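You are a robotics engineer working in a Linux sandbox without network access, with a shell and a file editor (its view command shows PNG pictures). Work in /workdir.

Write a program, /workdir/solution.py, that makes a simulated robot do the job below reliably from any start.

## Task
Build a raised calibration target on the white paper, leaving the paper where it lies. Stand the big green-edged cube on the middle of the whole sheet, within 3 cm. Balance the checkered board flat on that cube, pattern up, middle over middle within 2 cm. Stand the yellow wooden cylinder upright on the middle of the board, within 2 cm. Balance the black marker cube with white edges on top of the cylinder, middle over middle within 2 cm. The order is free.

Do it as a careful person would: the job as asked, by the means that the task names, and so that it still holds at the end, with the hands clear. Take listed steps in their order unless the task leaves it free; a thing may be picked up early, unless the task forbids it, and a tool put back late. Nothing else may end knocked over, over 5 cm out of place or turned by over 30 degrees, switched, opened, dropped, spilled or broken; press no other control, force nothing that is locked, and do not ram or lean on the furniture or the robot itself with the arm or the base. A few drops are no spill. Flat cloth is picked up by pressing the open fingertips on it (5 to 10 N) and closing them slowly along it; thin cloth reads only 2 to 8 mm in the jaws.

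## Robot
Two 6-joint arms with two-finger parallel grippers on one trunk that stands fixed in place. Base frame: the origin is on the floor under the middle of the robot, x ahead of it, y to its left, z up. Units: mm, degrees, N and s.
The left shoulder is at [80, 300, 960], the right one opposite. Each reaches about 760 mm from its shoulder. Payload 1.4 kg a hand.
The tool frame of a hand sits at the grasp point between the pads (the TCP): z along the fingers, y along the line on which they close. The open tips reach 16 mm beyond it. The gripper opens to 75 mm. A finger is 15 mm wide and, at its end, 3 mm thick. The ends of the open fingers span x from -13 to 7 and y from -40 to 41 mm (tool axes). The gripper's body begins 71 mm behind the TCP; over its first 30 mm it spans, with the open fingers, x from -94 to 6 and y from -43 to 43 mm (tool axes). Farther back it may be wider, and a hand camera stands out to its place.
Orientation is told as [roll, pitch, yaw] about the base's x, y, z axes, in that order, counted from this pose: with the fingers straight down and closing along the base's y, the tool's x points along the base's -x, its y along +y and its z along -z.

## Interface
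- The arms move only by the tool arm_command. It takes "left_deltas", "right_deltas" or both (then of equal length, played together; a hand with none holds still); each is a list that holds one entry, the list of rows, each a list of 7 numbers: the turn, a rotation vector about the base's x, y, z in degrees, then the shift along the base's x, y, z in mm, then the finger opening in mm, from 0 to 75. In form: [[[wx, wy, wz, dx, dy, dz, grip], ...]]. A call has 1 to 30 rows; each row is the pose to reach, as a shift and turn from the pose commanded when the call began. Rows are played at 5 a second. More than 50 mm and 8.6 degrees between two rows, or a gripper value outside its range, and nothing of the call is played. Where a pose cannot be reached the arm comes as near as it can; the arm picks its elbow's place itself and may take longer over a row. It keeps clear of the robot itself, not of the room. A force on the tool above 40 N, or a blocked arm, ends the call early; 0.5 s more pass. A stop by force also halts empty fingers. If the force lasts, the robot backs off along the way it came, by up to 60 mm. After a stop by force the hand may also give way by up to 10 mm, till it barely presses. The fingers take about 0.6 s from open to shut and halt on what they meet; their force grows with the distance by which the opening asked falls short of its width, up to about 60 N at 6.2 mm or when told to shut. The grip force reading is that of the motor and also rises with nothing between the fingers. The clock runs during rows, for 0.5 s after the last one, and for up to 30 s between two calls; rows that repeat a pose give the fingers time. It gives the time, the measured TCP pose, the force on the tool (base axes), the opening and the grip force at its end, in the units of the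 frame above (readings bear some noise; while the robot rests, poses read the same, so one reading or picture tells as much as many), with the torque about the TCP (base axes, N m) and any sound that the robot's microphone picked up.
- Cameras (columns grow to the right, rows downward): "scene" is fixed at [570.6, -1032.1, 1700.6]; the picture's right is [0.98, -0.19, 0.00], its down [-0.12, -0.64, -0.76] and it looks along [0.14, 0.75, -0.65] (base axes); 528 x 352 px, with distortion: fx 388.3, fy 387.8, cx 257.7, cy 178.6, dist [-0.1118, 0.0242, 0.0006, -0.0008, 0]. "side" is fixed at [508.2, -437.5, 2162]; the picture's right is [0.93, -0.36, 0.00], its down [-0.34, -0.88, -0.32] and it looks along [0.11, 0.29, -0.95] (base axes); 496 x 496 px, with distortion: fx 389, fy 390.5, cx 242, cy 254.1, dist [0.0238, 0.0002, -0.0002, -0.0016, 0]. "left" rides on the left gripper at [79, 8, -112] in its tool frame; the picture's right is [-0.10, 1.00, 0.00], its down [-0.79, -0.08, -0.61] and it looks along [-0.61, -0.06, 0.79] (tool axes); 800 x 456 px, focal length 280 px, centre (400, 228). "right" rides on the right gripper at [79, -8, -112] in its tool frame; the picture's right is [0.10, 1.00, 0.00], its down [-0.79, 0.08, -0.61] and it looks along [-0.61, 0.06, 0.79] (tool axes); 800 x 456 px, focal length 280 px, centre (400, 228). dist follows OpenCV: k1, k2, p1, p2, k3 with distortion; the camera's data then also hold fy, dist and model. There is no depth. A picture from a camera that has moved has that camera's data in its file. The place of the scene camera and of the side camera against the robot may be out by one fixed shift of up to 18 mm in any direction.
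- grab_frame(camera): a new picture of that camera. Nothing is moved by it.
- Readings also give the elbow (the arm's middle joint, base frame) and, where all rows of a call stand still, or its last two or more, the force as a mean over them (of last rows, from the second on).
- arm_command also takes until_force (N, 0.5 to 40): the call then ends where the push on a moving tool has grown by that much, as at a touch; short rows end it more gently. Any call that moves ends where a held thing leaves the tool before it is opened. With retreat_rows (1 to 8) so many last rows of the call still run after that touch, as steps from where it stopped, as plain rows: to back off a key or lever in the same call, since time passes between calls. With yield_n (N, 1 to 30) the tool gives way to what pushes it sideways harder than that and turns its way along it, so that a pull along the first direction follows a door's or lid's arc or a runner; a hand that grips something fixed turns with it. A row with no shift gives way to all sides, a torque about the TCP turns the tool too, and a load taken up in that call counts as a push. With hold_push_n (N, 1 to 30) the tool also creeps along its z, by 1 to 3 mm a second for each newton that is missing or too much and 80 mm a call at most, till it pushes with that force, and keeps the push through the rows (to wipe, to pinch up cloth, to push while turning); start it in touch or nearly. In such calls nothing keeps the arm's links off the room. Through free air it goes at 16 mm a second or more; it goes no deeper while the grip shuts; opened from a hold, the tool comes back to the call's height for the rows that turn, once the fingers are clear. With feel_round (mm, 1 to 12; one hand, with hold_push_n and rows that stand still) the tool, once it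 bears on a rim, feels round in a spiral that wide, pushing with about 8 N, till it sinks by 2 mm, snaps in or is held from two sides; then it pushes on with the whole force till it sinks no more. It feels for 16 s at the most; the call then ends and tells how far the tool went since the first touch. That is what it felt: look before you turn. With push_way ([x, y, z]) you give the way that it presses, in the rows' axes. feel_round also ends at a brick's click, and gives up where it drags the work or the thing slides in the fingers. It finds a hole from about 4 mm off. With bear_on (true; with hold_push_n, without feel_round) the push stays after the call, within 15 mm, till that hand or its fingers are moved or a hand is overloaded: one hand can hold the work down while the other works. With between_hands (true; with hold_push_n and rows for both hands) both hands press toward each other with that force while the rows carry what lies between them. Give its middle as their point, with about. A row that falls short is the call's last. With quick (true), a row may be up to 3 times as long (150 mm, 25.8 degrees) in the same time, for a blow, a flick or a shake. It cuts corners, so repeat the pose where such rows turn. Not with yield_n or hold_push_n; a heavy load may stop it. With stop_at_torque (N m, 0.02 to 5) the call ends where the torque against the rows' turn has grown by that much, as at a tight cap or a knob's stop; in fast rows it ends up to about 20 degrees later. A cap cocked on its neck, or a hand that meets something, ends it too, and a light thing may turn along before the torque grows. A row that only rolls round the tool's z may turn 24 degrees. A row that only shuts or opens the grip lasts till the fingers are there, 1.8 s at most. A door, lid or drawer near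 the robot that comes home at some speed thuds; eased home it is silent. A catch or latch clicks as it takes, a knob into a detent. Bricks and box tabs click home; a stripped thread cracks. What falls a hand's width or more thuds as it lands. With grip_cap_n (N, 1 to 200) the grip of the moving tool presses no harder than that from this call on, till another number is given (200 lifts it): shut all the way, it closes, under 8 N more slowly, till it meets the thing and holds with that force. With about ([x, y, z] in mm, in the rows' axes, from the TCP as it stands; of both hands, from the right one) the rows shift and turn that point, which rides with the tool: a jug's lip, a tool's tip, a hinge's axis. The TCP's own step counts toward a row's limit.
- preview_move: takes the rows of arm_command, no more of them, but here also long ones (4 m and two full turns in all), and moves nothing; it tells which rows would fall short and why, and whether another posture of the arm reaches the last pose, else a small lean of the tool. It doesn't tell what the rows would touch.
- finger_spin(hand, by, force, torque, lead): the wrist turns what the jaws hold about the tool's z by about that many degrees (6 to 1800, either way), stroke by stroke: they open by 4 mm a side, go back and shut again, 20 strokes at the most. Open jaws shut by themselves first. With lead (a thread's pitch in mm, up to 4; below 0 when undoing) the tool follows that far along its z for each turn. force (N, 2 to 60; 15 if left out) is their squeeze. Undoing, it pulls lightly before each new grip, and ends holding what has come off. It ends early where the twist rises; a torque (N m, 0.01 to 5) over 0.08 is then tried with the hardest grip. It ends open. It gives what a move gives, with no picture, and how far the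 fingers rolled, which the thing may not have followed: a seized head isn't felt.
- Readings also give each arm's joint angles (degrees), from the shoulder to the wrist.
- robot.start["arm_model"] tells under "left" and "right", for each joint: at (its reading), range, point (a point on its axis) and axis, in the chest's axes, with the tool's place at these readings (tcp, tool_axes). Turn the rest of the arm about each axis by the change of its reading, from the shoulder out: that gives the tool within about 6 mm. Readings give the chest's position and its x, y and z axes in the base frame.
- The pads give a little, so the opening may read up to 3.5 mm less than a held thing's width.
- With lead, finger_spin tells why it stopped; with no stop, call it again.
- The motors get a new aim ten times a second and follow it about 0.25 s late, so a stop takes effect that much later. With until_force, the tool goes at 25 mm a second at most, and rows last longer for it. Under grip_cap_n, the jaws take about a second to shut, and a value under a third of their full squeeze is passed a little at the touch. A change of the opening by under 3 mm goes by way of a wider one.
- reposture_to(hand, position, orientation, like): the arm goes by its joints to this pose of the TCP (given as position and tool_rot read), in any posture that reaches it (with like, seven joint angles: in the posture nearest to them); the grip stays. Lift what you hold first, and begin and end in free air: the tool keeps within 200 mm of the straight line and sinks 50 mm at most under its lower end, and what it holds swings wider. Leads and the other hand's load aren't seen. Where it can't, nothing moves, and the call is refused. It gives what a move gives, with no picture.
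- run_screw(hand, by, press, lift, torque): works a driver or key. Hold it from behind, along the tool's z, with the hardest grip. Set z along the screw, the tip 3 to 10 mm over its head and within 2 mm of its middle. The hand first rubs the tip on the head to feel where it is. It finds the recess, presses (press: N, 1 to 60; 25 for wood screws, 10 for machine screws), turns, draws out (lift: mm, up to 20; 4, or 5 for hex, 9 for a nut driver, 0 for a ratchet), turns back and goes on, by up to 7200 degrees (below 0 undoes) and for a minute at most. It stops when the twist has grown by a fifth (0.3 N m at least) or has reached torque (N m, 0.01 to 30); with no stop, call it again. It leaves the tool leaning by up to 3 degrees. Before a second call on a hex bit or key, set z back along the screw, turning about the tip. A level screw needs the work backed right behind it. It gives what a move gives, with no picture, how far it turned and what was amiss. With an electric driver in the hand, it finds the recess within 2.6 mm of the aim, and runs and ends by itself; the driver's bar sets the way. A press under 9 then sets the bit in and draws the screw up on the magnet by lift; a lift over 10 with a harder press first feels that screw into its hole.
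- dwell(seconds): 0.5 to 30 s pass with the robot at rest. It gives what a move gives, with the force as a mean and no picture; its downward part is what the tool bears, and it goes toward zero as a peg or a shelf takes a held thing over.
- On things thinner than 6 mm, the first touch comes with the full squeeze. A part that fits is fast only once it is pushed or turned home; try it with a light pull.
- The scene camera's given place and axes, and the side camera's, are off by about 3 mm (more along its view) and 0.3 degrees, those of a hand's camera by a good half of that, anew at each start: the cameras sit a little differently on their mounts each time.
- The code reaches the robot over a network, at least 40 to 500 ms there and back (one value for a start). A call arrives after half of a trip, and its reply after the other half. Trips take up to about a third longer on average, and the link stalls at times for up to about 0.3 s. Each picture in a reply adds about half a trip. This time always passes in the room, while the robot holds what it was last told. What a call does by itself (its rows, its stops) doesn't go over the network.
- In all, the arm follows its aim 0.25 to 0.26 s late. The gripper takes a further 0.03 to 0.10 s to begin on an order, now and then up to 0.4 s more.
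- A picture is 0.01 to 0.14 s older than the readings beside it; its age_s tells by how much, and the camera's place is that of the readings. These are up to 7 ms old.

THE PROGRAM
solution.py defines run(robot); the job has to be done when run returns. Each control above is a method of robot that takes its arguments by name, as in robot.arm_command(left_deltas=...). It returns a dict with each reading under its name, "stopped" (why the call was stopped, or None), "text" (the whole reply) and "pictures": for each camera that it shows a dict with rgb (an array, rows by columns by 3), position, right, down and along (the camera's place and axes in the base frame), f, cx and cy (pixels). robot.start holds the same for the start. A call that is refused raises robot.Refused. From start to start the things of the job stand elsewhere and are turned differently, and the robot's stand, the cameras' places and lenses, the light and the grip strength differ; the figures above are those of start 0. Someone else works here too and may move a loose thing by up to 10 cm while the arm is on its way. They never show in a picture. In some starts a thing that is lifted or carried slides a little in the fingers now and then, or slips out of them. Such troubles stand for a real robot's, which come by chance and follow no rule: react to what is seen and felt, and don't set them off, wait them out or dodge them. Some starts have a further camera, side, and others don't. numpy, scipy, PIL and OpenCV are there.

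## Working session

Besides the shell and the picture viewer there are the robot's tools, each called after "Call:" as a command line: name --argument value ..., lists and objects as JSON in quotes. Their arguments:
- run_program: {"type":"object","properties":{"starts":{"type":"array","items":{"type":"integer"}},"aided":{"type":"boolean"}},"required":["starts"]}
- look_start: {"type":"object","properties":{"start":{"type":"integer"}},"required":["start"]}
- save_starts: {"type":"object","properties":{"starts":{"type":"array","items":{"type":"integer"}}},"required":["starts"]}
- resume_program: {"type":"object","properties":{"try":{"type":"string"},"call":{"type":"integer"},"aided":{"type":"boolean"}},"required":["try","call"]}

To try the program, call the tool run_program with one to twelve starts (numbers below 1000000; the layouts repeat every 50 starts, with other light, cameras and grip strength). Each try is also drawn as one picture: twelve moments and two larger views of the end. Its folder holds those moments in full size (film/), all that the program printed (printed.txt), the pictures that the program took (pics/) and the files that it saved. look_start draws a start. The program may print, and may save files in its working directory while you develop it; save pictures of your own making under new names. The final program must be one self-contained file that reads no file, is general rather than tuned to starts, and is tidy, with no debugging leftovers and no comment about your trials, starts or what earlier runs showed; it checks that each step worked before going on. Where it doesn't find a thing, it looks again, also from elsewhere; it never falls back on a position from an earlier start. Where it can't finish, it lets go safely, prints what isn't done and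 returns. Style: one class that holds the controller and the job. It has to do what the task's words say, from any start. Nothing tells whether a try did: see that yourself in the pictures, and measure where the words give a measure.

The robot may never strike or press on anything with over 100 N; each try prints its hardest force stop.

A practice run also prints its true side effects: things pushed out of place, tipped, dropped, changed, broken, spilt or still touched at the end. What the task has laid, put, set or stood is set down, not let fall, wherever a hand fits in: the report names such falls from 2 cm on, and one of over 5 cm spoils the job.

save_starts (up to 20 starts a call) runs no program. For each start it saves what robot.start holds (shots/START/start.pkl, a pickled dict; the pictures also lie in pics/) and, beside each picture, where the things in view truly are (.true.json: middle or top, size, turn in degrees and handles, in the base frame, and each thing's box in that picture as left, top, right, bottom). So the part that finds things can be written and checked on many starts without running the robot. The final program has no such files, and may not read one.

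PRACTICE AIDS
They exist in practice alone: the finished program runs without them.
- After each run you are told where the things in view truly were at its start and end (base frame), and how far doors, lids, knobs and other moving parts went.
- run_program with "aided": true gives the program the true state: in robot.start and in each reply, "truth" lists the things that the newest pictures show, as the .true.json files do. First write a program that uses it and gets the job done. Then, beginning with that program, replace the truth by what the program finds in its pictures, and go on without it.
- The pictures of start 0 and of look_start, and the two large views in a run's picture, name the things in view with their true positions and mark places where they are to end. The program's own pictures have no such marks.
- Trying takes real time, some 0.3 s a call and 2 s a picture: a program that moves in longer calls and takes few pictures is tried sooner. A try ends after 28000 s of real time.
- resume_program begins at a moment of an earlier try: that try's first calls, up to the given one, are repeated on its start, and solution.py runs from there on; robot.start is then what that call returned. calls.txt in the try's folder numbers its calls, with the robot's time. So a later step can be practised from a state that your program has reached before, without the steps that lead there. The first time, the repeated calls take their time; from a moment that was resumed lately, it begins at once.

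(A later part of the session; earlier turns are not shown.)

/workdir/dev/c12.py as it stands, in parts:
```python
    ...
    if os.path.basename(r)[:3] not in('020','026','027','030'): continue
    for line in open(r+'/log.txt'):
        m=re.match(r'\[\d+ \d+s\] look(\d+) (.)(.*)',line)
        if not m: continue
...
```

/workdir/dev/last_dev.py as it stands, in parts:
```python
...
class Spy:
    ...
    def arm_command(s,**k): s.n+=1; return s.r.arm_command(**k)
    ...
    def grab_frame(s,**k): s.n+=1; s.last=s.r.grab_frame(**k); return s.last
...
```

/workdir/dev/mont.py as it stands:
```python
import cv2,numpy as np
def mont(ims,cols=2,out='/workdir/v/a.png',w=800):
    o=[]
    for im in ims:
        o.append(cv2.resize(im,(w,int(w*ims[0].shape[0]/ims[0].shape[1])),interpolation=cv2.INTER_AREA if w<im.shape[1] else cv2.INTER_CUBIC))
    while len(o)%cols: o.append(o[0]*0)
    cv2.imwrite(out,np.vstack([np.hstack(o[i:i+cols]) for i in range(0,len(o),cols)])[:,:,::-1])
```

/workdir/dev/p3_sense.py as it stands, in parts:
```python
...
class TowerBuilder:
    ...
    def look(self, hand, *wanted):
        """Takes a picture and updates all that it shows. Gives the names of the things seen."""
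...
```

View /workdir/v/a.png

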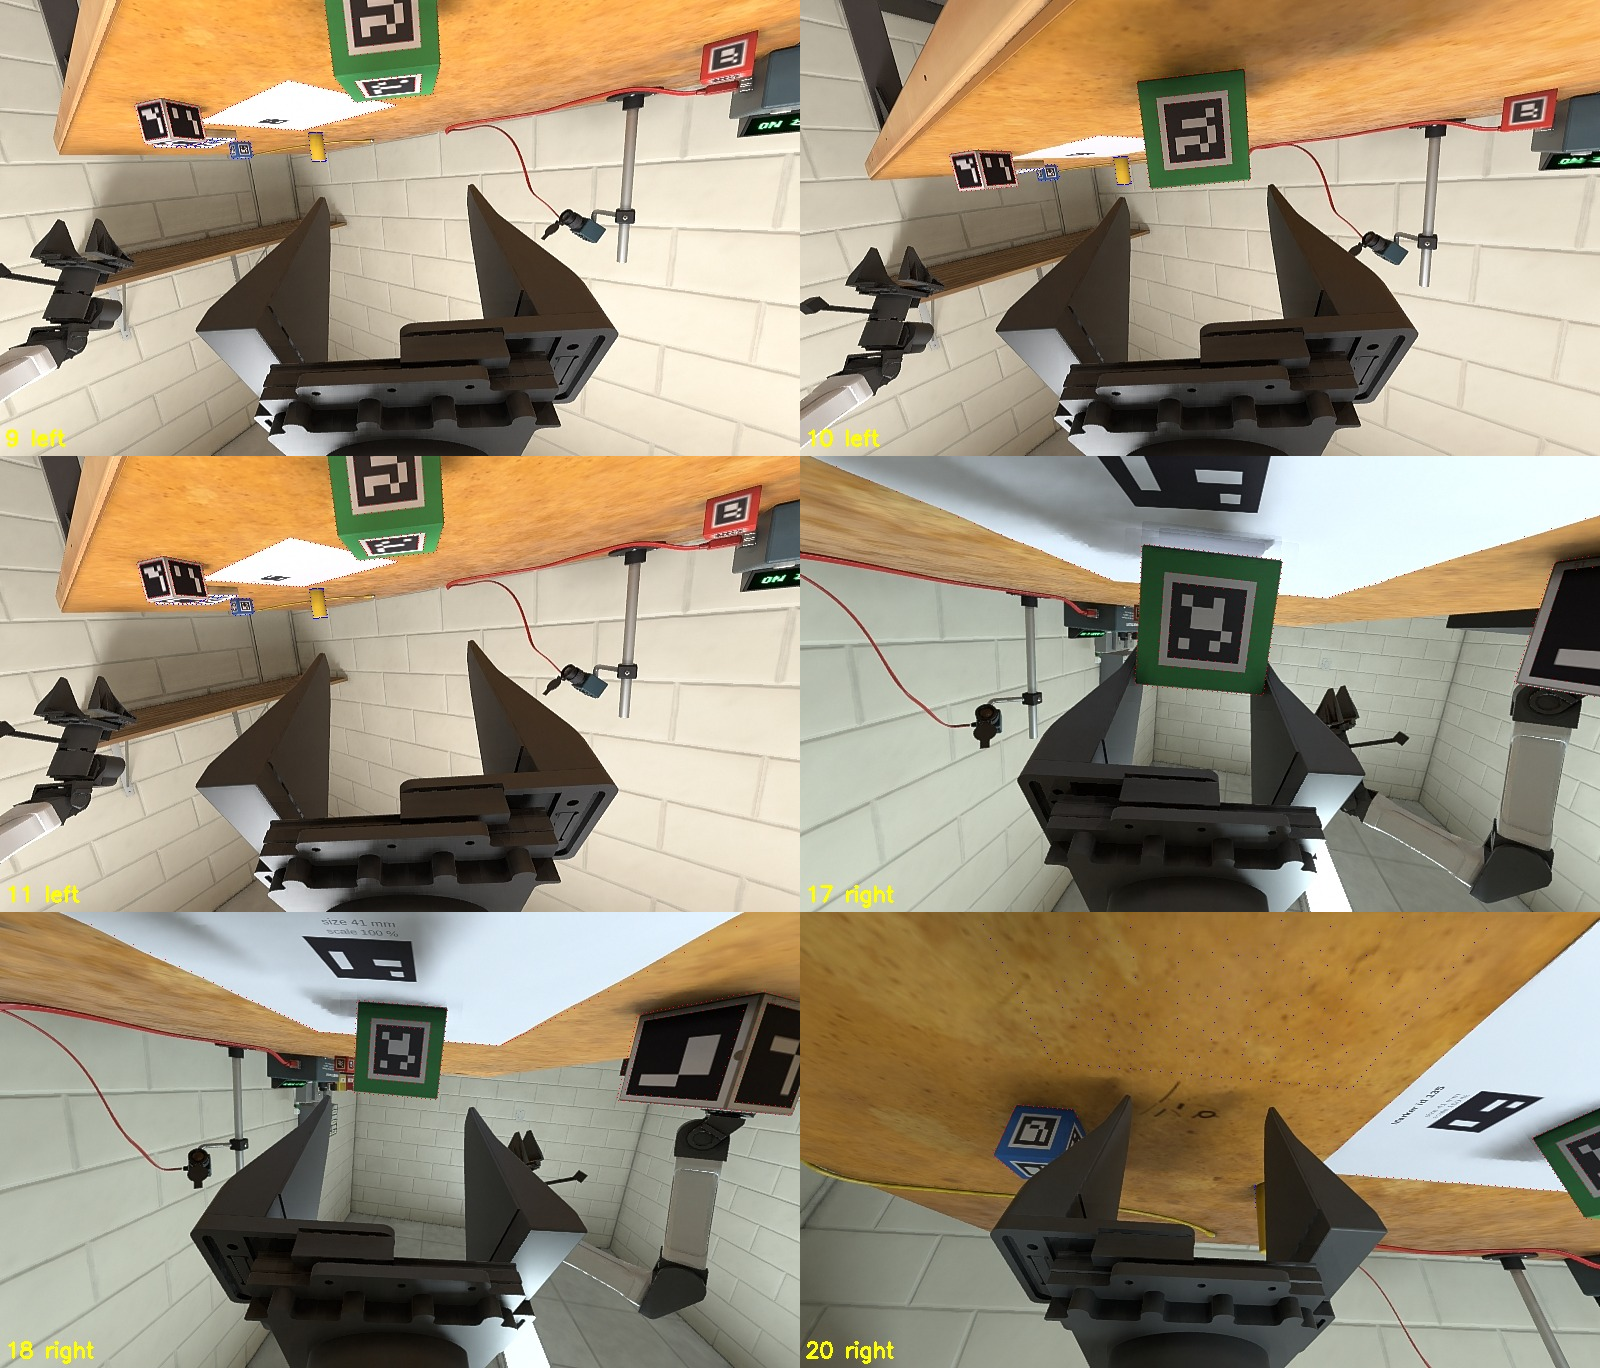

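```bash
cd /workdir/dev; head -20 c10.py c11.py; cat > c14.py <<'E'
# green placings: truth before and after the release, with the moves between
exec(open('load.py').read())
import re
for r in sorted(glob.glob('/workdir/runs/0[123][0-9]_*')):
    if int(os.path.basename(r)[:3])<18 or not os.path.exists(r+'/log.txt'): continue
    L=open(r+'/log.txt').read().split('\n'); last=None
    for i,line in enumerate(L):
        m=re.match(r'\[\d+ \d+s\] look(\d+) (.)(.*)',line)
        if not m: continue
        k=int(m.group(1)); d=pickle.load(open(r+'/look%02d.pkl'%k,'rb'))
        held=[n for n,g in d['state']['held'].values()]
        if last and 'green' not in held and d['truth'] and 'green' in d['truth'] and 'green' in last[1]['truth']:
            a,b=last[1]['truth'],d['truth']; seg=L[last[0]+1:i]
            if any('unload' in s for s in seg) and 'paper' in a and 'paper' in b and np.hypot(*(np.array(a['green']['centre'])-a['paper']['centre'])[:2])<40:
                h,(n,g)=list(last[1]['state']['held'].items())[0]
                pitch=np.degrees(np.arccos(abs(g[2,2])))
                print(os.path.basename(r),k,h[0],'pitch %2d'%pitch,'grip',g[:3,3].round(),'z0',a['green']['centre'][2],'t',a['green'].get('tilt',0),'dg',np.array(b['green']['centre'])[:2]-a['green']['centre'][:2],'dp',np.array(b['paper']['centre'])[:2]-a['paper']['centre'][:2],' | '.join(re.sub(r'.*miss|w \d.*','',s) for s in seg if 'miss' in s)[:150])
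        last=(i,d) if 'green' in held and d['truth'] else None
E
python c14.py
```

```text
==> c10.py <==
import sys; args=sys.argv[1:]
src=open('c9.py').read().split("if __name__")[0]; exec(src)
print(one((int(args[0]),int(args[1])))); b=B; name=args[2]
print({n:(p[:2,3].round(),round(bearing(p[:3,0]))) for n,p in b.things.items()}); print(b.errors)
grips,costs=GRIPS[name]
for h in SIDE:
    for wo in ((),('board',),tuple(SIZE)):
        w=b.world(h,(name,*wo),parked=True); pick=b.pick_options(h,name,b.things[name],grips,w)[0]; place=b.place_options(h,name,b.tower_targets(name),grips,w)[0]
        print(h,wo,'pick %.2f place %.2f both %.2f'%(pick.max(),place.max(),np.minimum(pick,place).max()))
p=b.plan_relay(name); print(p['ease'],p['merit'],p.get('hand'))

==> c11.py <==
exec(open('load.py').read())
rows=[]
for n in range(30):
    T=layout(n)
    if 'paper' in T: rows.append((n,T['paper'][:2,3].round(),{m[:3]:int(min(np.linalg.norm(T[m][:2,3]-f[:2,3]) for f in FOOT.values())) for m in ('paper',)+LAYERS}))
for r in sorted(rows,key=lambda r:-r[2]['cyl'])[:8]: print(r)
import collections; print(collections.Counter(tuple(r[1].tolist()) for r in rows))
# reach of the planner with the calibration really found in recent runs
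states=[restore(os.path.basename(r),8) for r in sorted(glob.glob('/workdir/runs/02[06]_*')) if os.path.exists(r+'/look08.pkl')]
for b,d in states[:24]:
    b.look(d['hand'],*d['wanted']); T=d['truth']; g=np.mean([b.things[n][:3,3]-T[n]['centre'] for n in T if n in b.things],0)
    for h in SIDE: b.measured[h]=FOOT[h]@arm_frames(PARKED[h])[-1]
    out='gauge %s'%g[:2]; b.edge=470; b.things={}
    for y in (120,70,20,-30,-80):
        b.things={'paper':shift(np.array([730,y,860.25])+g*[1,1,0])}
        out+=' y%d %.2f'%(y,max(b.place_options(h,'green',b.tower_targets('green'),GRIPS['green'][0],b.world(h,parked=True))[0].max() for h in SIDE))
    b.things={}
    for x in (737,747,757): out+=' cyl%d %.2f'%(x,b.pick_options('right','cylinder',shift(np.array([x,-51,895])+g*[1,1,0]),GRIPS['cylinder'][0],b.world('right',parked=True))[0].max())
    print(out)
019_start10 13 l pitch 43 grip [-2.  1.  2.] z0 899.0 t 0 dg [2. 1.] dp [ 1. -1.]  [ 2.2 -1.4 -0.4 -0.5 -0.7  0.3] F [ 6. -4.  2.]  |  [-1.2  1.1 -1.3  0.2  0.4 -0.1] F [-3.  3.  0.]  |  [-3.5 -0.7 -1.6  0.2  0.3 -0.1] F [ 4. -3.  0
019_start11 13 l pitch 42 grip [2. 0. 7.] z0 902.0 t 1 dg [6. 0.] dp [ 3. -1.]  [ 5.5 -2.4  1.4 -0.7 -1.2 -0.2] F [ 5. -4.  2.]  |  [-0.8 -0.5 -0.4 -0.1 -0.2  0. ] F [ 4. -1.  2.]  |  [-1.1  1.3 -1.4  0.4  0.   0.2] F [ 7. -3.  0
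019_start12 13 l pitch 51 grip [2. 1. 3.] z0 900.0 t 0 dg [ 7. -2.] dp [ 2. -1.]  [ 2.3 -2.   0.9 -0.5 -0.8 -0.2] F [0. 1. 1.]  |  [ 1.7 -0.3 -0.4 -0.4 -0.7  0.1] F [0. 0. 2.]  |  [-0.1  1.1 -0.8  0.   0.1  0. ] F [ 5. -3. -1.] 
019_start14 13 l pitch 47 grip [ 2. -1.  3.] z0 900.0 t 0 dg [ 6. -4.] dp [ 2. -2.]  [ 3.4 -2.2  1.5 -0.5 -1.2 -0.1] F [ 3. -1.  1.]  |  [ 0.9 -0.7 -0.4 -0.2 -0.4  0.2] F [0. 0. 1.]  |  [-1.   0.3 -2.2  0.2  0.3  0.1] F [ 3. -1.  1.] 
019_start15 13 l pitch 48 grip [3. 1. 3.] z0 898.0 t 1 dg [ 1. -3.] dp [0. 0.]  [ 0.8 -2.8  2.  -0.1 -0.5  0. ] F [ 8. -3. -1.]  |  [-0.7 -0.2 -0.5 -0.4 -0.2  0.4] F [ 4. -2.  0.]  |  [ 0.4 -0.3 -0.9  0.1  0.   0.1] F [ 4. -3. -1
019_start23 13 l pitch 51 grip [ 1. -1.  3.] z0 899.0 t 0 dg [ 0. -3.] dp [0. 0.]  [-0.3 -0.7 -0.1 -0.2 -0.2 -0.1] F [-2.  1.  0.]  |  [ 0.2  0.1 -0.8  0.  -0.   0.1] F [-3.  1.  1.]  |  [-1.4  0.1 -1.6 -0.1  0.4 -0.3] F [ 5. -3.  0
019_start50 13 l pitch 51 grip [ 2. -0.  2.] z0 900.0 t 1 dg [-10.  10.] dp [1. 0.]  [ 2.3 -2.4  1.2 -0.6 -1.1 -0.4] F [ 6. -3.  2.]  |  [ 1.7 -1.3  0.3 -0.5 -0.6 -0.2] F [ 4. -2.  2.]  |  [-1.  -0.3 -3.4  0.1  0.4 -0.3] F [ 7. -3. -0
019_start51 13 l pitch 52 grip [2. 1. 4.] z0 900.0 t 0 dg [ 6. -4.] dp [ 3. -2.]  [ 3.2 -2.2  1.2 -0.5 -1.   0.1] F [ 3. -2.  2.]  |  [ 2.5 -1.1 -0.1 -0.7 -1.   0.2] F [-0. -1.  2.]  |  [-0.   0.2 -1.5  0.1  0.3  0.1] F [ 6. -3. -0
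019_start52 14 l pitch 51 grip [ 2. -1.  2.] z0 900.0 t 0 dg [ 6. -3.] dp [ 3. -1.]  [ 1.9  0.9  0.6 -0.1 -0.2  0. ] F [-1. -1.  1.]  |  [ 3.  -1.5 -0.2 -0.8 -1.2  0.1] F [ 2. -1.  3.]  |  [ 0.8  0.6 -1.1 -0.1 -0.1  0. ] F [ 6. -3.  1
019_start6 13 l pitch 52 grip [ 4. -1.  3.] z0 896.0 t 1 dg [ 0. -1.] dp [0. 0.]  [-1.6 -2.4  1.4 -0.2 -0.  -0.4] F [ 4. -2. -1.]  |  [-0.4  0.4 -1.  -0.1  0.1  0.1] F [ 6. -3. -0.]  |  [ 0.7  0.1 -1.7  0.   0.5 -0.1] F [ 5. -4.  1
019_start60 13 l pitch 43 grip [0. 1. 1.] z0 900.0 t 0 dg [ 1. -2.] dp [0. 0.]  [ 1.7  0.2  0.9 -0.1 -0.3 -0. ] F [ 0. -1.  0.]  |  [ 0.2 -0.9 -0.4 -0.5 -0.1 -0.4] F [ 3. -2.  3.]  |  [ 0.   0.  -1.4  0.   0.3  0.4] F [ 5. -3.  1
019_start9 13 l pitch 52 grip [3. 1. 3.] z0 902.0 t 1 dg [ 6. -3.] dp [ 2. -1.]  [ 2.4 -1.6  1.6 -0.6 -0.7 -0.1] F [ 2. -2.  2.]  |  [ 2.4 -1.1 -1.  -0.7 -0.9  0.2] F [-2.  1.  1.]  |  [-1.   0.3  0.2  0.1  0.1  0.1] F [ 5. -2.  1
020_start24 14 l pitch 51 grip [ 1. -0.  2.] z0 898.0 t 0 dg [ 4. -4.] dp [ 2. -1.]  [ 3.1 -2.8  4.6 -0.6 -1.1 -0.2] F [-2.  1.  0.]  |  [-0.  -0.2 -5.  -0.1 -0.2 -0.1] F [-1.  1.  1.]  |  [ 0.5  0.1 -0.5 -0.   0.1 -0.2] F [ 7. -4. -0
020_start25 14 l pitch 43 grip [1. 0. 2.] z0 902.0 t 1 dg [ 2. -4.] dp [-1. -1.]  [ 3.  -2.5  1.1 -0.4 -0.7 -0.4] F [ 6. -1.  2.]  |  [-0.3 -0.4 -0.8 -0.1 -0.1 -0.1] F [ 4. -1.  4.]  |  [-2.1  0.3 -2.7  0.2  0.6 -0.1] F [ 5. -3.  0
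020_start27 14 l pitch 44 grip [ 3. -0.  4.] z0 900.0 t 1 dg [ 18. -24.] dp [ 1. -1.]  [ 3.9 -0.9  1.4 -0.6 -0.8 -0.2] F [ 3. -1.  1.]  |  [-0.2 -0.6 -0.9 -0.2 -0.1  0. ] F [-3.  1.  1.]  |  [-1.1  0.3 -1.7  0.3  0.3  0.1] F [ 6. -2.  1
020_start27 20 l pitch 55 grip [-1. -0.  2.] z0 900.0 t 90 dg [2. 0.] dp [0. 0.]  [ 1.7 -0.3  1.3 -0.3 -0.7  0.2] F [ 1. -0.  1.]  |  [ 0.3  1.2 -0.6 -0.  -0.2  0.4] F [1. 0. 2.]  |  [-0.2  0.2 -1.5  0.2  0.1 -0. ] F [ 6. -3. -0.] 
020_start28 14 l pitch 48 grip [2. 1. 6.] z0 898.0 t 2 dg [ 3. -4.] dp [ 2. -1.]  [ 3.4 -0.7  1.1 -0.3 -0.9 -0.2] F [ 7. -3.  2.]  |  [ 0.4 -0.1 -0.3 -0.2 -0.2 -0.1] F [ 4. -2.  3.]  |  [-3.2  1.3 -4.9  0.2  0.7 -0. ] F [ 2. -1. -1
020_start29 14 l pitch 51 grip [-0.  1.  2.] z0 899.0 t 0 dg [ 1. -1.] dp [0. 0.]  [ 1.1 -1.1  1.5 -0.3 -0.7 -0.2] F [-4.  2.  0.]  |  [ 0.2 -0.1 -0.5  0.1  0.2 -0. ] F [ 0. -2.  2.]  |  [ 1.9 -0.2 -2.1 -0.2  0.  -0.1] F [ 6. -3.  0
020_start53 14 l pitch 47 grip [ 1. -2.  3.] z0 900.0 t 0 dg [ 3. -2.] dp [ 3. -1.]  [ 2.5 -1.5  0.7 -0.3 -0.5 -0.1] F [ 2. -1.  2.]  |  [ 1.2 -0.8 -0.5 -0.2 -0.6 -0. ] F [-1.  2.  0.]  |  [-1.3  1.5 -2.6 -0.   0.4 -0.1] F [ 4. -3.  0
020_start54 14 l pitch 51 grip [ 0. -0.  3.] z0 902.0 t 0 dg [ 1. -2.] dp [1. 0.]  [ 0.2 -0.3  0.7 -0.2 -0.4 -0.1] F [ 1. -1.  1.]  |  [ 0.5 -0.4 -0.3 -0.  -0.1 -0.1] F [-4.  2.  1.]  |  [ 0.9  0.2 -0.  -0.   0.  -0. ] F [ 6. -2. -0
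020_start55 14 l pitch 43 grip [1. 0. 2.] z0 902.0 t 0 dg [ 2. -2.] dp [ 2. -1.]  [ 2.1 -1.7  0.7 -0.4 -0.5 -0. ] F [ 3. -1.  2.]  |  [-0.3 -0.1 -0.6 -0.2  0.1 -0.2] F [0. 0. 2.]  |  [-1.2  1.1 -2.5  0.1  0.3  0. ] F [ 5. -4.  0.] 
020_start57 14 l pitch 59 grip [-6.  2. 20.] z0 899.0 t 0 dg [3. 0.] dp [0. 0.]  [ 2.1  0.5  1.5 -0.3 -0.5  0.3] F [ 4. -1. -0.]  |  [ 0.2  0.4 -0.7 -0.2 -0.1  0. ] F [ 2. -1.  1.]  |  [-0.7  0.6 -0.6 -0.   0.1  0. ] F [ 6. -1.  1
020_start6 14 l pitch 51 grip [ 1. -1.  0.] z0 902.0 t 0 dg [ 7. -3.] dp [ 5. -3.]  [ 4.9 -5.7  2.  -1.  -1.6 -0.2] F [ 7. -4.  2.]  |  [ 1.3 -0.2 -0.7 -0.5 -0.5  0.2] F [ 4. -2.  2.]  |  [-0.3  0.6 -2.2  0.4  0.2 -0.1] F [ 5. -2. -0
020_start69 20 r pitch 64 grip [-6.  1. 20.] z0 899.0 t 1 dg [4. 3.] dp [1. 0.]  [ 1.3  1.4  1.3  0.4 -0.8  0.2] F [ 4.  1. -0.]  |  [ 1.   0.4 -0.5 -0.1 -0.5  0.2] F [1. 1. 2.]  |  [-0.2  0.  -1.2  0.1  0.2 -0.1] F [ 6.  4. -1.] 
020_start72 14 l pitch 37 grip [ 1. -1.  8.] z0 901.0 t 4 dg [2. 1.] dp [1. 0.]  [ 4.3 -1.5  3.5 -0.4 -1.1 -0. ] F [ 7. -3.  2.]  |  [-0.7  0.2 -0.5  0.1  0.3 -0.2] F [-5.  2.  0.]  |  [ 0.1 -0.4 -0.1 -0.  -0.3 -0.1] F [ 6. -2.  1
025_start100 14 l pitch 51 grip [-1. -1.  2.] z0 898.0 t 0 dg [ 3. -2.] dp [0. 0.]  [ 0.1  0.1  1.5 -0.2 -0.2 -0.1] F [-1.  0.  0.]  |  [ 0.9 -0.2 -0.8 -0.1 -0.2 -0.1] F [-3.  1.  2.]  |  [ 0.7 -0.2 -0.4  0.1  0.2 -0.1] F [ 5. -3. -0
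025_start101 14 l pitch 52 grip [1. 0. 4.] z0 900.0 t 0 dg [ 3. -1.] dp [ 3. -2.]  [ 3.3 -2.2  1.2 -0.7 -1.  -0. ] F [ 6. -4.  2.]  |  [ 0.1 -0.  -0.6 -0.2 -0.1 -0.2] F [-0. -0.  2.]  |  [-1.9  0.3 -2.5  0.2  0.1 -0.1] F [ 5. -4.  0
025_start102 15 l pitch 47 grip [ 1. -2.  6.] z0 900.0 t 0 dg [ 3. -4.] dp [1. 0.]  [ 0.8 -0.5  1.3 -0.1 -0.2  0.1] F [-0. -0. -0.]  |  [ 2.5 -2.  -0.1 -0.6 -0.8  0.1] F [-2.  0.  2.]  |  [ 1.7 -0.5 -1.8  0.2  0.1 -0. ] F [ 7. -2. -1
025_start104 14 l pitch 51 grip [ 1. -0.  2.] z0 897.0 t 0 dg [0. 0.] dp [0. 0.]  [-0.6 -1.7  1.  -0.1 -0.  -0.2] F [-5.  3. -1.]  |  [-0.2  0.1 -1.   0.  -0.1 -0.1] F [-3.  1.  2.]  |  [ 1.5  0.6  0.5 -0.1 -0.2 -0.1] F [ 6. -2. -1
025_start105 14 l pitch 44 grip [-0. -1.  4.] z0 900.0 t 0 dg [ 3. -1.] dp [1. 0.]  [ 0.7 -0.8  0.4 -0.1 -0.3  0.1] F [ 3. -2.  2.]  |  [ 0.3  0.1 -0.7  0.1  0.1 -0.1] F [-6.  4.  1.]  |  [-0.7  1.1 -1.   0.1  0.3  0.1] F [ 4. -3.  0
025_start106 14 l pitch 52 grip [ 3. -1.  4.] z0 900.0 t 1 dg [ 8. -5.] dp [4. 1.]  [ 1.6 -1.8  0.3 -0.3 -0.5  0.1] F [ 3. -1.  1.]  |  [ 2.  -1.2  0.2 -0.5 -0.7  0.1] F [-1.  1.  1.]  |  [-0.   0.7 -1.2  0.1  0.2  0.2] F [ 5. -3.  0
025_start108 14 l pitch 51 grip [-1.  0.  6.] z0 899.0 t 2 dg [ 3. -4.] dp [1. 0.]  [ 0.3 -1.3  0.5  0.  -0.5  0.2] F [-0.  0.  1.]  |  [ 1.3 -0.9 -0.2 -0.3 -0.5 -0. ] F [ 1. -1.  2.]  |  [-2.1  0.3 -2.5  0.1  0.4 -0. ] F [ 4. -1. -0
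025_start108 49 l pitch 51 grip [0. 2. 1.] z0 898.0 t 0 dg [ 1. -2.] dp [0. 0.]  [-0.6  0.3 -0.5 -0.  -0.2  0.1] F [-1.  1.  0.]  |  [ 0.3  0.  -0.9  0.2 -0.   0. ] F [-5.  4.  0.]  |  [ 0.2  0.3 -0.5  0.1  0.1  0.2] F [ 5. -2. -1
025_start111 14 l pitch 44 grip [ 1. -1.  9.] z0 900.0 t 1 dg [ 3. -2.] dp [ 3. -1.]  [ 1.9 -3.2  1.  -0.4 -0.9 -0.3] F [ 2. -1.  1.]  |  [-0.2 -0.4 -0.8 -0.   0.2 -0. ] F [-2.  1.  1.]  |  [-0.7  1.8 -2.3  0.4  0.5  0. ] F [ 6. -2. -1
025_start113 14 l pitch 47 grip [ 1. -0.  6.] z0 899.0 t 2 dg [0. 2.] dp [-3.  0.]  [-0.3 -0.6  0.5 -0.1  0.1 -0.1] F [0. 0. 1.]  |  [ 1.7 -1.9 -0.5 -0.6 -0.5  0.2] F [-3.  1.  2.]  |  [ 0.1  0.4 -2.5  0.2  0.3  0.1] F [ 5. -3. -1.] 
025_start116 14 l pitch 59 grip [-7. -2. 17.] z0 902.0 t 1 dg [ 3. -3.] dp [0. 0.]  [ 2.4  1.2 -0.   0.1 -0.3  0.2] F [-2.  2.  0.]  |  [ 0.9 -1.6 -0.5 -0.7 -0.4 -0.3] F [ 4. -2.  2.]  |  [ 0.5  1.1 -1.8 -0.1  0.1 -0.2] F [ 6. -4. -0
025_start117 14 l pitch 55 grip [ 2. -1. 18.] z0 900.0 t 4 dg [ 4. -4.] dp [3. 1.]  [ 1.9 -2.5  2.8 -0.4 -0.8 -0. ] F [ 2. -1.  2.]  |  [ 1.9 -0.9 -0.2 -0.4 -0.7  0.1] F [-0. -0.  1.]  |  [ 0.6 -0.5 -0.7  0.   0.4 -0. ] F [ 5. -3.  1
026_start107 14 l pitch 59 grip [-10.   1.  17.] z0 897.0 t 0 dg [3. 0.] dp [1. 0.]  [ 1.1 -0.8  2.6 -0.2 -0.9 -0.1] F [ 9. -2. -1.]  |  [ 1.   0.5 -0.8 -0.2 -0.2  0.3] F [ 7. -2. -0.]  |  [ 2.   0.4 -1.1  0.2  0.1  0.1] F [ 6. -0.  1
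026_start119 20 r pitch 63 grip [-9.  1. 15.] z0 904.0 t 1 dg [2. 1.] dp [0. 0.]  [ 1.  -1.   1.2  0.2 -0.4 -0.1] F [-5. -2. -0.]  |  [ 0.9 -0.  -0.9 -0.1  0.1  0. ] F [-2. -1.  1.]  |  [-0.8  0.2 -2.6  0.1  0.2 -0. ] F [ 7.  4. -0
026_start122 14 l pitch 43 grip [ 0. -1.  2.] z0 901.0 t 0 dg [ 4. -1.] dp [ 2. -1.]  [ 3.5 -0.5  0.9 -0.2 -1.  -0.1] F [ 4. -1.  3.]  |  [ 1.9  0.   0.2 -0.3 -0.6  0.1] F [ 5. -2.  4.]  |  [-0.5  1.2  0.1  0.1  0.1  0.2] F [ 4. -2. -0
026_start151 14 l pitch 52 grip [ 0. -0.  2.] z0 898.0 t 0 dg [ 6. -3.] dp [ 0. -3.]  [ 1.9  0.9 -0.1 -0.1 -0.3  0.1] F [0. 1. 0.]  |  [ 1.4 -0.8 -0.2 -0.4 -0.5 -0.2] F [ 0. -0.  1.]  |  [-0.8 -0.4 -0.8  0.3  0.4  0.1] F [ 6. -4. -0.] 
026_start158 14 l pitch 51 grip [-0. -1.  1.] z0 899.0 t 0 dg [ 3. -2.] dp [1. 0.]  [ 1.5  0.1  1.2 -0.2 -0.3  0.1] F [-0.  0.  1.]  |  [ 1.2 -1.5 -0.7 -0.3 -0.5 -0.1] F [-2.  1.  2.]  |  [-0.7  0.1 -2.  -0.1  0.1 -0.1] F [ 5. -3.  0
026_start162 14 l pitch 51 grip [ 1. -1.  3.] z0 899.0 t 0 dg [ 5. -5.] dp [5. 1.]  [ 0.8 -1.3  0.2  0.  -0.1 -0. ] F [ 0. -0.  1.]  |  [ 2.7 -1.1 -0.1 -0.5 -1.   0.1] F [ 0. -1.  3.]  |  [-0.2  0.6 -2.   0.2  0.1  0.2] F [ 6. -3.  0
026_start164 14 l pitch 48 grip [ 1. -2.  1.] z0 900.0 t 0 dg [0. 0.] dp [ 1. -1.]  [ 1.5 -0.9  2.  -0.3 -0.6 -0. ] F [ 8. -4.  1.]  |  [-0.5  0.4 -0.9 -0.1 -0.3 -0. ] F [ 6. -3.  2.]  |  [-0.4  0.8 -1.7  0.1  0.1 -0.1] F [ 5. -3.  1
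026_start167 14 l pitch 59 grip [ 2. -1. 16.] z0 898.0 t 1 dg [ 3. -2.] dp [1. 0.]  [ 0.3  2.2 -0.7  0.3  0.1 -0.2] F [-5.  2.  1.]  |  [ 1.4 -1.2 -0.6 -0.2 -0.5  0.1] F [-2.  1.  2.]  |  [ 0.   0.3 -1.3  0.1  0.3 -0.1] F [ 6. -3. -1
026_start170 14 l pitch 40 grip [ 1. -1.  6.] z0 900.0 t 0 dg [ 4. -5.] dp [ 2. -1.]  [ 2.7 -3.1  1.1 -0.5 -0.6 -0. ] F [ 4. -1.  2.]  |  [-0.1  0.3 -0.9 -0.2 -0.1 -0.1] F [-4.  2.  1.]  |  [-1.7  0.7 -2.1  0.2  0.3  0.1] F [ 6. -3.  1
026_start173 14 l pitch 51 grip [-2. -1.  0.] z0 899.0 t 0 dg [ 1. -1.] dp [0. 0.]  [ 1.4 -0.9  1.1 -0.2 -0.7 -0. ] F [ 2. -1.  1.]  |  [-0.1  0.1 -1.1 -0.2  0.2  0.2] F [-2.  2.  2.]  |  [-2.3 -0.8 -2.   0.1  0.4 -0.3] F [ 5. -3.  1
026_start176 14 l pitch 52 grip [2. 0. 3.] z0 899.0 t 0 dg [-1. -1.] dp [0. 0.]  [ 0.1 -2.   4.9 -0.4 -0.5 -0.5] F [ 0. -0.  0.]  |  [-2.1  1.1 -4.7  0.4  0.7 -0. ] F [-5.  3. -1.]  |  [ 0.4  0.4 -1.9  0.2  0.  -0.3] F [ 4. -3. -1
027_start101 14 l pitch 51 grip [ 2. -0.  4.] z0 900.0 t 0 dg [-1.  2.] dp [-1.  0.]  [ 1.8  2.   0.6  0.  -0.5  0.2] F [ 1. -1. -1.]  |  [-1.   0.  -1.  -0.  -0.1 -0.1] F [ 2. -0. -0.]  |  [-0.3  1.2 -2.   0.   0.2  0.2] F [ 5. -3.  0
027_start102 15 l pitch 51 grip [ 1. -1.  3.] z0 898.0 t 0 dg [ 3. -2.] dp [ 1. -1.]  [ 0.4  0.1  0.6 -0.1  0.  -0. ] F [-2.  0.  0.]  |  [ 2.  -1.7 -0.1 -0.5 -0.7 -0.1] F [ 2. -1.  2.]  |  [ 0.5 -0.6 -0.9  0.2  0.  -0.2] F [ 5. -3.  1
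027_start103 23 r pitch 51 grip [-0. -1.  2.] z0 900.0 t 0 dg [3. 1.] dp [1. 0.]  [-0.2  0.3 -0.1 -0.   0.   0. ] F [-2. -2.  0.]  |  [ 1.5  1.6 -2.   0.4 -0.8 -0.1] F [2. 1. 2.]  |  [-0.4  0.5 -0.9  0.   0.1  0.2] F [ 6.  4. -0.] 
027_start106 14 l pitch 51 grip [ 1. -1.  3.] z0 899.0 t 1 dg [ 3. -2.] dp [0. 0.]  [-0.1 -1.5  0.4 -0.3 -0.2  0.1] F [ 1. -0.  2.]  |  [ 1.1 -0.6 -1.2 -0.2 -0.3  0.2] F [-6.  4.  1.]  |  [-0.4  1.3 -2.1  0.2  0.2 -0.1] F [ 4. -4.  0
027_start116 14 l pitch 59 grip [-6. -1. 18.] z0 899.0 t 1 dg [ 3. -2.] dp [0. 0.]  [ 0.7 -2.2 -0.1 -0.3 -0.7 -0.1] F [ 2. -2. -1.]  |  [-0.3 -0.1 -0.9  0.   0.2 -0.1] F [-3.  2.  1.]  |  [-0.7  1.1 -1.5  0.1  0.3  0.1] F [ 6. -4.  1
027_start118 19 r pitch 59 grip [ 3.  1. 13.] z0 899.0 t 0 dg [2. 1.] dp [0. 0.]  [ 0.8  0.5  0.9  0.2 -0.2  0. ] F [0. 1. 1.]  |  [ 0.5  1.  -1.3  0.  -0.5  0.2] F [-0. -1.  1.]  |  [ 0.7  0.2 -0.2 -0.1 -0.2  0.2] F [4. 1. 0.] 
027_start121 14 l pitch 36 grip [ 2. -0.  2.] z0 900.0 t 0 dg [1. 0.] dp [0. 0.]  [ 1.   0.1  0.9 -0.  -0.2  0.1] F [ 1. -1.  1.]  |  [-0.1 -0.1 -0.5 -0.1  0.  -0.1] F [-2.  1.  2.]  |  [ 0.3  1.6 -1.6  0.2  0.1  0.2] F [ 6. -3.  1
027_start123 14 l pitch 51 grip [ 1. -1.  1.] z0 899.0 t 0 dg [ 3. -2.] dp [-2. -1.]  [ 1.8  0.8  0.6 -0.2 -0.2  0.3] F [-5.  2.  1.]  |  [ 1.8 -1.6  0.2 -0.5 -0.5  0.2] F [-1. -0.  2.]  |  [-2.4  0.5 -2.5  0.1  0.3  0. ] F [ 5. -3. -0
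027_start124 14 l pitch 55 grip [ 0. -1.  2.] z0 898.0 t 0 dg [ 3. -4.] dp [1. 0.]  [ 0.4  0.   0.8  0.   0.1 -0.1] F [-4.  2.  1.]  |  [ 1.8 -2.  -0.1 -0.6 -1.  -0.2] F [ 5. -1.  2.]  |  [ 1.   0.9 -1.   0.   0.1 -0.1] F [ 6. -3.  0
027_start125 14 l pitch 44 grip [2. 1. 4.] z0 897.0 t 0 dg [ 4. -3.] dp [1. 0.]  [ 0.8 -0.2  0.6 -0.3 -0.1 -0.1] F [-0.  1.  0.]  |  [ 2.4 -0.9 -0.9 -0.3 -0.4  0. ] F [-6.  1.  1.]  |  [-2.8  1.7 -3.2  0.2  0.6  0.1] F [ 5. -2.  1
027_start127 14 l pitch 40 grip [ 3. -0.  6.] z0 903.0 t 0 dg [ 5. -4.] dp [ 3. -1.]  [ 4.8 -2.3  1.2 -0.4 -0.9 -0.2] F [ 7. -2.  4.]  |  [-0.2  0.  -0.5 -0.1 -0.2  0.2] F [ 7. -1.  5.]  |  [-3.6  0.8 -3.5  0.6  0.8 -0.1] F [ 6. -3.  0
027_start128 14 l pitch 51 grip [1. 2. 5.] z0 897.0 t 0 dg [ 3. -2.] dp [ 2. -1.]  [ 3.1 -0.3  0.8 -0.4 -0.6  0.3] F [-0.  0.  0.]  |  [-0.2  0.2 -0.6 -0.2  0.1  0.1] F [-6.  2.  0.]  |  [-1.1  0.3 -3.   0.   0.6  0.1] F [ 5. -2. -0
027_start128 44 l pitch 55 grip [-1.  1.  4.] z0 900.0 t 0 dg [ 1. -3.] dp [0. 0.]  [ 0.3 -0.1 -0.   0.  -0.3  0.2] F [-1.  1.  0.]  |  [ 0.2 -0.4 -0.7 -0.1  0.1 -0.1] F [-3.  2.  2.]  |  [-0.2  0.2 -1.9  0.1  0.3 -0.1] F [ 5. -3.  0
030_start205 14 l pitch 64 grip [-17.   0.  24.] z0 898.0 t 4 dg [ 5. -3.] dp [ 1. -5.]  [ 1.9 -0.8  3.2 -0.4 -0.5  0. ] F [1. 0. 1.]  |  [-0.  -0.2 -1.  -0.  -0.5 -0.1] F [-2.  2.  1.]  |  [-0.8  0.3 -1.2  0.2  0.1  0.1] F [ 5. -2. -0.] 
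030_start207 14 l pitch 63 grip [-17.   0.  24.] z0 898.0 t 0 dg [4. 2.] dp [0. 0.]  [ 1.1 -0.6  0.6 -0.1 -0.2 -0.3] F [-0. -0.  1.]  |  [ 1.9 -0.2 -0.6 -0.1 -0.8 -0.1] F [-0. -1.  2.]  |  [ 1.3 -0.1 -0.7  0.1 -0.   0. ] F [ 6. -3.  0
030_start210 18 r pitch 63 grip [-17.   0.  23.] z0 897.0 t 0 dg [ 1. 18.] dp [ 8. -1.]  [ 0.3  0.5  0.7  0.4 -0.1  0.4] F [-3. -1.  1.]  |  [ 0.3  0.1 -0.3  0.6 -0.1  0.1] F [2. 0. 2.]  |  [-0.2 -0.2 -1.6  0.   0.2  0.1] F [-1.  2. -2.] 
030_start219 20 r pitch 64 grip [-16.   1.  26.] z0 896.0 t 3 dg [-11.   4.] dp [-1. -5.]  [-0.2  0.3  5.4  0.1 -0.4 -0. ] F [ 8.  3. -1.]  |  [-1.9 -0.7 -3.  -0.4  0.5  0.1] F [ 1.  0. -2.]  |  [-0.2 -0.1 -2.4 -0.1  0.1 -0.1] F [6. 3. 0.] 
030_start219 26 r pitch 63 grip [-17.   2.  24.] z0 899.0 t 0 dg [4. 1.] dp [1. 1.]  [ 1.8 -0.5  1.5  0.2 -0.6 -0.2] F [2. 1. 0.]  |  [ 1.4  0.3 -0.2  0.2 -0.5 -0.1] F [-2. -0.  2.]  |  [ 0.5  0.8 -1.4  0.   0.2  0.1] F [ 6.  3. -1.] 
030_start257 14 l pitch 63 grip [-17.  -1.  24.] z0 898.0 t 0 dg [5. 1.] dp [0. 0.]  [ 1.6  0.1  2.5 -0.2 -0.5  0.2] F [ 0. -0.  0.]  |  [ 0.6  0.1 -2.3  0.1 -0.4  0.1] F [-2.  1.  0.]  |  [-0.5 -0.8 -0.8  0.1  0.1  0.1] F [ 6. -2. -1
030_start269 20 r pitch 63 grip [-18.   0.  23.] z0 898.0 t 0 dg [4. 0.] dp [1. 1.]  [ 0.7  1.   0.6  0.1  0.  -0.2] F [-2. -1.  0.]  |  [ 1.6  0.5 -0.4  0.1 -0.7  0.1] F [2. 0. 2.]  |  [ 0.8  1.1 -1.5 -0.1  0.2 -0.1] F [7. 4. 0.] 
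```

```bash
cd /workdir/runs; ls 020_start27 | grep -v look; sed -n 48,62p 030_start210/calls.txt | cut -c1-400; grep -n -B8 -A3 "look18" 030_start210/log.txt; grep -B8 -A3 "look14" 020_start27/log.txt; ls ../runs | head -40 | tr '\n' ' '; cat 020_start27/printed.txt
```

```text
calls.txt
film
film.png
log.txt
moves.pkl
pics
printed.txt
solution.py
48 120.5 s arm_command
49 123.1 s arm_command
50 128.0 s arm_command
51 128.1 s grab_frame
52 131.2 s arm_command
53 131.3 s grab_frame
54 134.5 s arm_command
55 136.7 s arm_command
56 139.1 s arm_command
57 142.1 s arm_command
58 142.2 s grab_frame
59 143.8 s arm_command
60 148.2 s arm_command
61 148.3 s grab_frame
62 151.6 s arm_command
51-[50 128s]    travel r miss [ 2.5 -0.6  0.2 -0.  -0.4 -0.1] F [2. 0. 2.] w 59.7 at [563. -41. 943.] el 67
52-[51 128s] look16 r  pap[-13.5   5.7   0.3] gre[-12.9   5.2   0.4] mar[-14.1   5.1   0.1] grip[ 1.4 -0.1 -0.5 -0.2 -0.   0.3]
53-[52 131s]    glide r miss [-1.6 -0.7 -3.4 -0.   0.3 -0.1] F [ 1.  0. -0.] w 59.7 at [563. -41. 924.] el 71
54-[53 131s] look17 r  pap[-13.9   6.1   0.3] gre[-13.7   6.1  -0.1] mar[-14.1   5.1   0.1] grip[-0.  -0.   0.1 -0.1 -0.   0.1]
55-[54 134s]    glide r miss [ 0.3  0.5  0.7  0.4 -0.1  0.4] F [-3. -1.  1.] w 59.7 at [563. -40. 912.] el 71
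56-[55 137s]    unload r miss [ 0.3  0.1 -0.3  0.6 -0.1  0.1] F [2. 0. 2.] w 59.7 at [563. -40. 913.] el 72
57-[56 139s]    fingers r 75.0 75.0 0.0
58-[57 142s]    glide r miss [-0.2 -0.2 -1.6  0.   0.2  0.1] F [-1.  2. -2.] w 75.0 at [553. -94. 935.] el 73
59:[58 142s] look18 r  pap[-18.5  -4.9   0.4] gre[-12.5  -2.9   0.4] mar[-14.7  -1.5   0.1]
60-[58 142s] PLAN board pull right ease 1.04 pitch 21 heading 0 offsets [21.2  inf  inf  inf] grip 
61-[59 144s]    fingers r 75.0 75.0 0.1
62-[60 148s]    travel r miss [-1.1 -0.9 -6.3 -0.1  0.6 -0.1] F [-3.  0. -1.] w 75.0 at [ 555. -295.  960.] el 46
[35 81s]    travel l miss [ 0.6 -0.6 -0.7  0.   0.2  0. ] F [-8.  3. -3.] w 59.5 at [618.  78. 923.] el 52
[36 81s] look12 l  pap[-11.5   7.3   0.4] boa[-9.5  5.8  0.2] gre[-11.4   7.3  -0.8]t0/1 cyl[-9.9  6.7 -0.1] grip[ 3.6  0.4 -0.9 -0.   0.1 -0.1]
[37 84s]    glide l miss [-0.2 -0.4 -1.   0.2  0.1  0.1] F [-2.  0. -0.] w 59.5 at [620.  75. 905.] el 55
[38 84s] look13 l  pap[-11.5   7.3   0.3] gre[-11.    7.1  -0.8]t0/1 cyl[-9.9  6.7 -0.1] grip[ 0.  0.  0. -0.  0. -0.]
[39 88s]    glide l miss [ 3.9 -0.9  1.4 -0.6 -0.8 -0.2] F [ 3. -1.  1.] w 59.5 at [620.  75. 893.] el 57
[40 91s]    unload l miss [-0.2 -0.6 -0.9 -0.2 -0.1  0. ] F [-3.  1.  1.] w 59.5 at [624.  74. 895.] el 58
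[41 93s]    fingers l 75.0 74.9 0.1
[42 96s]    glide l miss [-1.1  0.3 -1.7  0.3  0.3  0.1] F [ 6. -2.  1.] w 74.9 at [588. 103. 929.] el 70
[43 96s] look14 l  pap[-12.4   8.6   0.4] boa[-9.3  6.   0.2] gre[-11.2   9.8   0.6]t0/90 cyl[-9.7  6.9 -0.1]
[43 96s] PLAN green direct left ease 1.04 pitch 56 heading -56 offsets [27.7  inf  inf  inf] grip [0. 0. 3.]
[44 98s]    fingers l 75.0 74.9 0.1
[45 100s]    travel l miss [-0.5  0.8 -2.9  0.2  0.5  0. ] F [-7.  1. -1.] w 74.9 at [613.  90. 982.] el 57
003_start0 004_start0 005_start1 005_start14 005_start3 006_start7 007_start0 008_start0 008_start1 009_start1 009_start2 009_start5 009_start7 010_start7 011_start10 011_start19 011_start22 011_start3 011_start4 011_start5 011_start7 011_start8 012_start10 013_start10 014_start10 014_start13 014_start16 014_start17 014_start18 014_start20 014_start21 014_start22 014_start26 014_start29 015_start0 016_start10 017_start10 018_start10 019_start10 019_start11 offsets [1.4 1.3 1.3 3.1]
```

```bash
cd /workdir; cat > solution.py <<'E'
def run(robot):
    for k in range(2):
        for cam in ("left","right","scene"):
            r=robot.grab_frame(camera=cam)
            print(cam,[(t['name'],t['centre'],t.get('yaw'),t.get('tilt')) for t in r['truth'] if t['name']=='paper sheet' or t['name']=='test cube' and t['size'][0]>50])
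        robot.dwell(seconds=1)
E
```

```text
(no output)
```

Call:
resume_program --try "020_start27" --call 41 --aided true

```text
start 27: the program ran to its end; ended at 97 s after 8 calls; force stops 0; side effects: none; picture: runs/031_start27/film.png
truly, at the start (base frame, mm): test cube middle [549.0, 258.0, 890.0], turned -64.0 degrees; workbench top top [764.0, 20.0, 860.0], turned -90.0 degrees; calibration board middle [511.0, -257.0, 869.0], turned -90.0 degrees; wooden cylinder middle [608.0, -123.0, 895.0], turned 56.0 degrees; marker cube middle [454.0, 145.0, 885.0], turned 147.0 degrees; test cube middle [680.0, -300.0, 880.0], turned -90.0 degrees; paper sheet middle [630.0, 70.0, 860.0], its own corners [[527.0, 213.0, 860.0], [517.0, -66.0, 861.0], [733.0, -73.0, 860.0], [743.0, 206.0, 861.0]], 100% lying open
truly, at the end (base frame, mm): test cube middle [647.0, 46.0, 890.0], turned -148.0 degrees; workbench top top [764.0, 20.0, 860.0], turned -90.0 degrees; calibration board middle [511.0, -257.0, 869.0], turned -90.0 degrees; wooden cylinder middle [608.0, -123.0, 895.0], turned 56.0 degrees; marker cube middle [454.0, 145.0, 885.0], turned 147.0 degrees; paper sheet middle [631.0, 69.0, 860.0], its own corners [[528.0, 212.0, 860.0], [519.0, -67.0, 861.0], [734.0, -75.0, 860.0], [744.0, 205.0, 861.0]], 100% lying open; test cube middle [680.0, -300.0, 880.0], turned -90.0 degrees; sensor plug middle [1026.0, -140.0, 866.0], turned 36.0 degrees
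left [('test cube', [647.0, 46.0, 890.0], -148.0, 90), ('paper sheet', [631.0, 69.0, 860.0], None, None)]
right [('test cube', [647.0, 46.0, 890.0], -148.0, 90), ('paper sheet', [631.0, 69.0, 860.0], None, None)]
scene [('test cube', [647.0, 46.0, 890.0], -148.0, 90), ('paper sheet', [631.0, 69.0, 860.0], None, None)]
left [('test cube', [647.0, 46.0, 890.0], -148.0, 90), ('paper sheet', [631.0, 69.0, 860.0], None, None)]
right [('test cube', [647.0, 46.0, 890.0], -148.0, 90), ('paper sheet', [631.0, 69.0, 860.0], None, None)]
scene [('test cube', [647.0, 46.0, 890.0], -148.0, 90), ('paper sheet', [631.0, 69.0, 860.0], None, None)]
```

Call:
resume_program --try "020_start27" --call 40 --aided true

```text
start 27: the program ran to its end; ended at 95 s after 8 calls; force stops 0; side effects: green cube is still touched; picture: runs/032_start27/film.png
truly, at the start (base frame, mm): test cube middle [549.0, 258.0, 890.0], turned -64.0 degrees; workbench top top [764.0, 20.0, 860.0], turned -90.0 degrees; calibration board middle [511.0, -257.0, 869.0], turned -90.0 degrees; wooden cylinder middle [608.0, -123.0, 895.0], turned 56.0 degrees; marker cube middle [454.0, 145.0, 885.0], turned 147.0 degrees; test cube middle [680.0, -300.0, 880.0], turned -90.0 degrees; paper sheet middle [630.0, 70.0, 860.0], its own corners [[527.0, 213.0, 860.0], [517.0, -66.0, 861.0], [733.0, -73.0, 860.0], [743.0, 206.0, 861.0]], 100% lying open
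truly, at the end (base frame, mm): test cube middle [633.0, 66.0, 891.0], turned -131.0 degrees; workbench top top [764.0, 20.0, 860.0], turned -90.0 degrees; calibration board middle [511.0, -257.0, 869.0], turned -90.0 degrees; wooden cylinder middle [608.0, -123.0, 895.0], turned 56.0 degrees; marker cube middle [454.0, 145.0, 885.0], turned 147.0 degrees; paper sheet middle [631.0, 68.0, 860.0], its own corners [[528.0, 211.0, 860.0], [519.0, -68.0, 861.0], [735.0, -75.0, 860.0], [744.0, 204.0, 861.0]], 100% lying open; test cube middle [680.0, -300.0, 880.0], turned -90.0 degrees; sensor plug middle [1026.0, -140.0, 866.0], turned 36.0 degrees
left [('test cube', [633.0, 66.0, 891.0], -131.0, 1), ('paper sheet', [631.0, 68.0, 860.0], None, None)]
right [('test cube', [633.0, 66.0, 891.0], -131.0, 1), ('paper sheet', [631.0, 68.0, 860.0], None, None)]
scene [('test cube', [633.0, 66.0, 891.0], -131.0, 1), ('paper sheet', [631.0, 68.0, 860.0], None, None)]
left [('test cube', [633.0, 66.0, 891.0], -131.0, 1), ('paper sheet', [631.0, 68.0, 860.0], None, None)]
right [('test cube', [633.0, 66.0, 891.0], -131.0, 1), ('paper sheet', [631.0, 68.0, 860.0], None, None)]
scene [('test cube', [633.0, 66.0, 891.0], -131.0, 1), ('paper sheet', [631.0, 68.0, 860.0], None, None)]
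```

```bash
cd /workdir; cat > solution.py <<'E'
import numpy as np
def run(robot):
    def see(tag):
        r=robot.grab_frame(camera='left')
        print(tag,[(t['centre'],t.get('yaw'),t.get('tilt')) for t in r['truth'] if t['name']=='paper sheet' or t['name']=='test cube' and t['size'][0]>50])
    r=robot.arm_command(left_deltas=[[[0,0,0,0,0,0,float(w)] for w in [*np.linspace(58,75,5),75]]])
    print(r['text'])
    see('open')
E
```

```text
(no output)
```

Call:
resume_program --try "020_start27" --call 40 --aided true

```text
start 27: the program ran to its end; ended at 93 s after 2 calls; force stops 0; side effects: none; picture: runs/033_start27/film.png
truly, at the start (base frame, mm): test cube middle [549.0, 258.0, 890.0], turned -64.0 degrees; workbench top top [764.0, 20.0, 860.0], turned -90.0 degrees; calibration board middle [511.0, -257.0, 869.0], turned -90.0 degrees; wooden cylinder middle [608.0, -123.0, 895.0], turned 56.0 degrees; marker cube middle [454.0, 145.0, 885.0], turned 147.0 degrees; test cube middle [680.0, -300.0, 880.0], turned -90.0 degrees; paper sheet middle [630.0, 70.0, 860.0], its own corners [[527.0, 213.0, 860.0], [517.0, -66.0, 861.0], [733.0, -73.0, 860.0], [743.0, 206.0, 861.0]], 100% lying open
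truly, at the end (base frame, mm): test cube middle [647.0, 46.0, 890.0], turned -148.0 degrees; workbench top top [764.0, 20.0, 860.0], turned -90.0 degrees; calibration board middle [511.0, -257.0, 869.0], turned -90.0 degrees; wooden cylinder middle [608.0, -123.0, 895.0], turned 56.0 degrees; marker cube middle [454.0, 145.0, 885.0], turned 147.0 degrees; paper sheet middle [631.0, 69.0, 860.0], its own corners [[528.0, 212.0, 860.0], [519.0, -67.0, 861.0], [734.0, -75.0, 860.0], [744.0, 205.0, 861.0]], 100% lying open; test cube middle [680.0, -300.0, 880.0], turned -90.0 degrees; sensor plug middle [1026.0, -140.0, 866.0], turned 36.0 degrees
time_s: 93.1
left_position: [628.8, 66.4, 898.2]
left_tool_rot: [-1.7, -47.4, -40.6]
left_ft_force: [-0.8, -0.4, 1.3]
left_mean force: [-1.96, 0.69, 0.52]
left_ft_torque: [-0.02, 0.0, 0.01]
left_gripper_width: 75.1
left_grip_force: 0.1
left_joint angles: [18.7, 51.6, 0.0, 58.7, 24.9, 72.4, -15.3]
left_elbow: [275.6, 226.7, 1125.4]
right_position: [308.7, -508.1, 1035.0]
right_tool_rot: [0.1, -34.7, -40.0]
right_ft_force: [2.7, -0.8, 0.4]
right_mean force: [1.68, -0.96, 1.18]
right_ft_torque: [-0.01, 0.05, -0.02]
right_gripper_width: 75.1
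right_grip_force: 0.0
right_joint angles: [-40.0, -9.9, 0.0, 105.1, 50.2, 89.9, 0.0]
right_elbow: [39.2, -282.7, 1221.2]
left joints allow a turn about the tool's z of: [100.0, -130.0]
chest position: [-0.0, -0.1, 960.0]
chest axes: [[1.0, 0.0, 0.0], [0.0, 1.0, 0.0], [0.0, 0.0, 1.0]]
open [([647.0, 46.0, 890.0], -148.0, 90), ([631.0, 69.0, 860.0], None, None)]
```

```bash
cd /workdir; cat > solution.py <<'E'
import numpy as np
def run(robot):
    def see(tag):
        r=robot.grab_frame(camera='left')
        print(tag,[(t['centre'],t.get('yaw'),t.get('tilt')) for t in r['truth'] if t['name']=='paper sheet' or t['name']=='test cube' and t['size'][0]>50])
    for w in [*np.linspace(58,75,5)]:
        r=robot.arm_command(left_deltas=[[[0,0,0,0,0,0,float(w)]]])
        print(w,r['time_s'],r['left_position'],r['left_gripper_width'],r['left_grip_force'],r['left_ft_force'])
        see('open')
E
```

```text
(no output)
```

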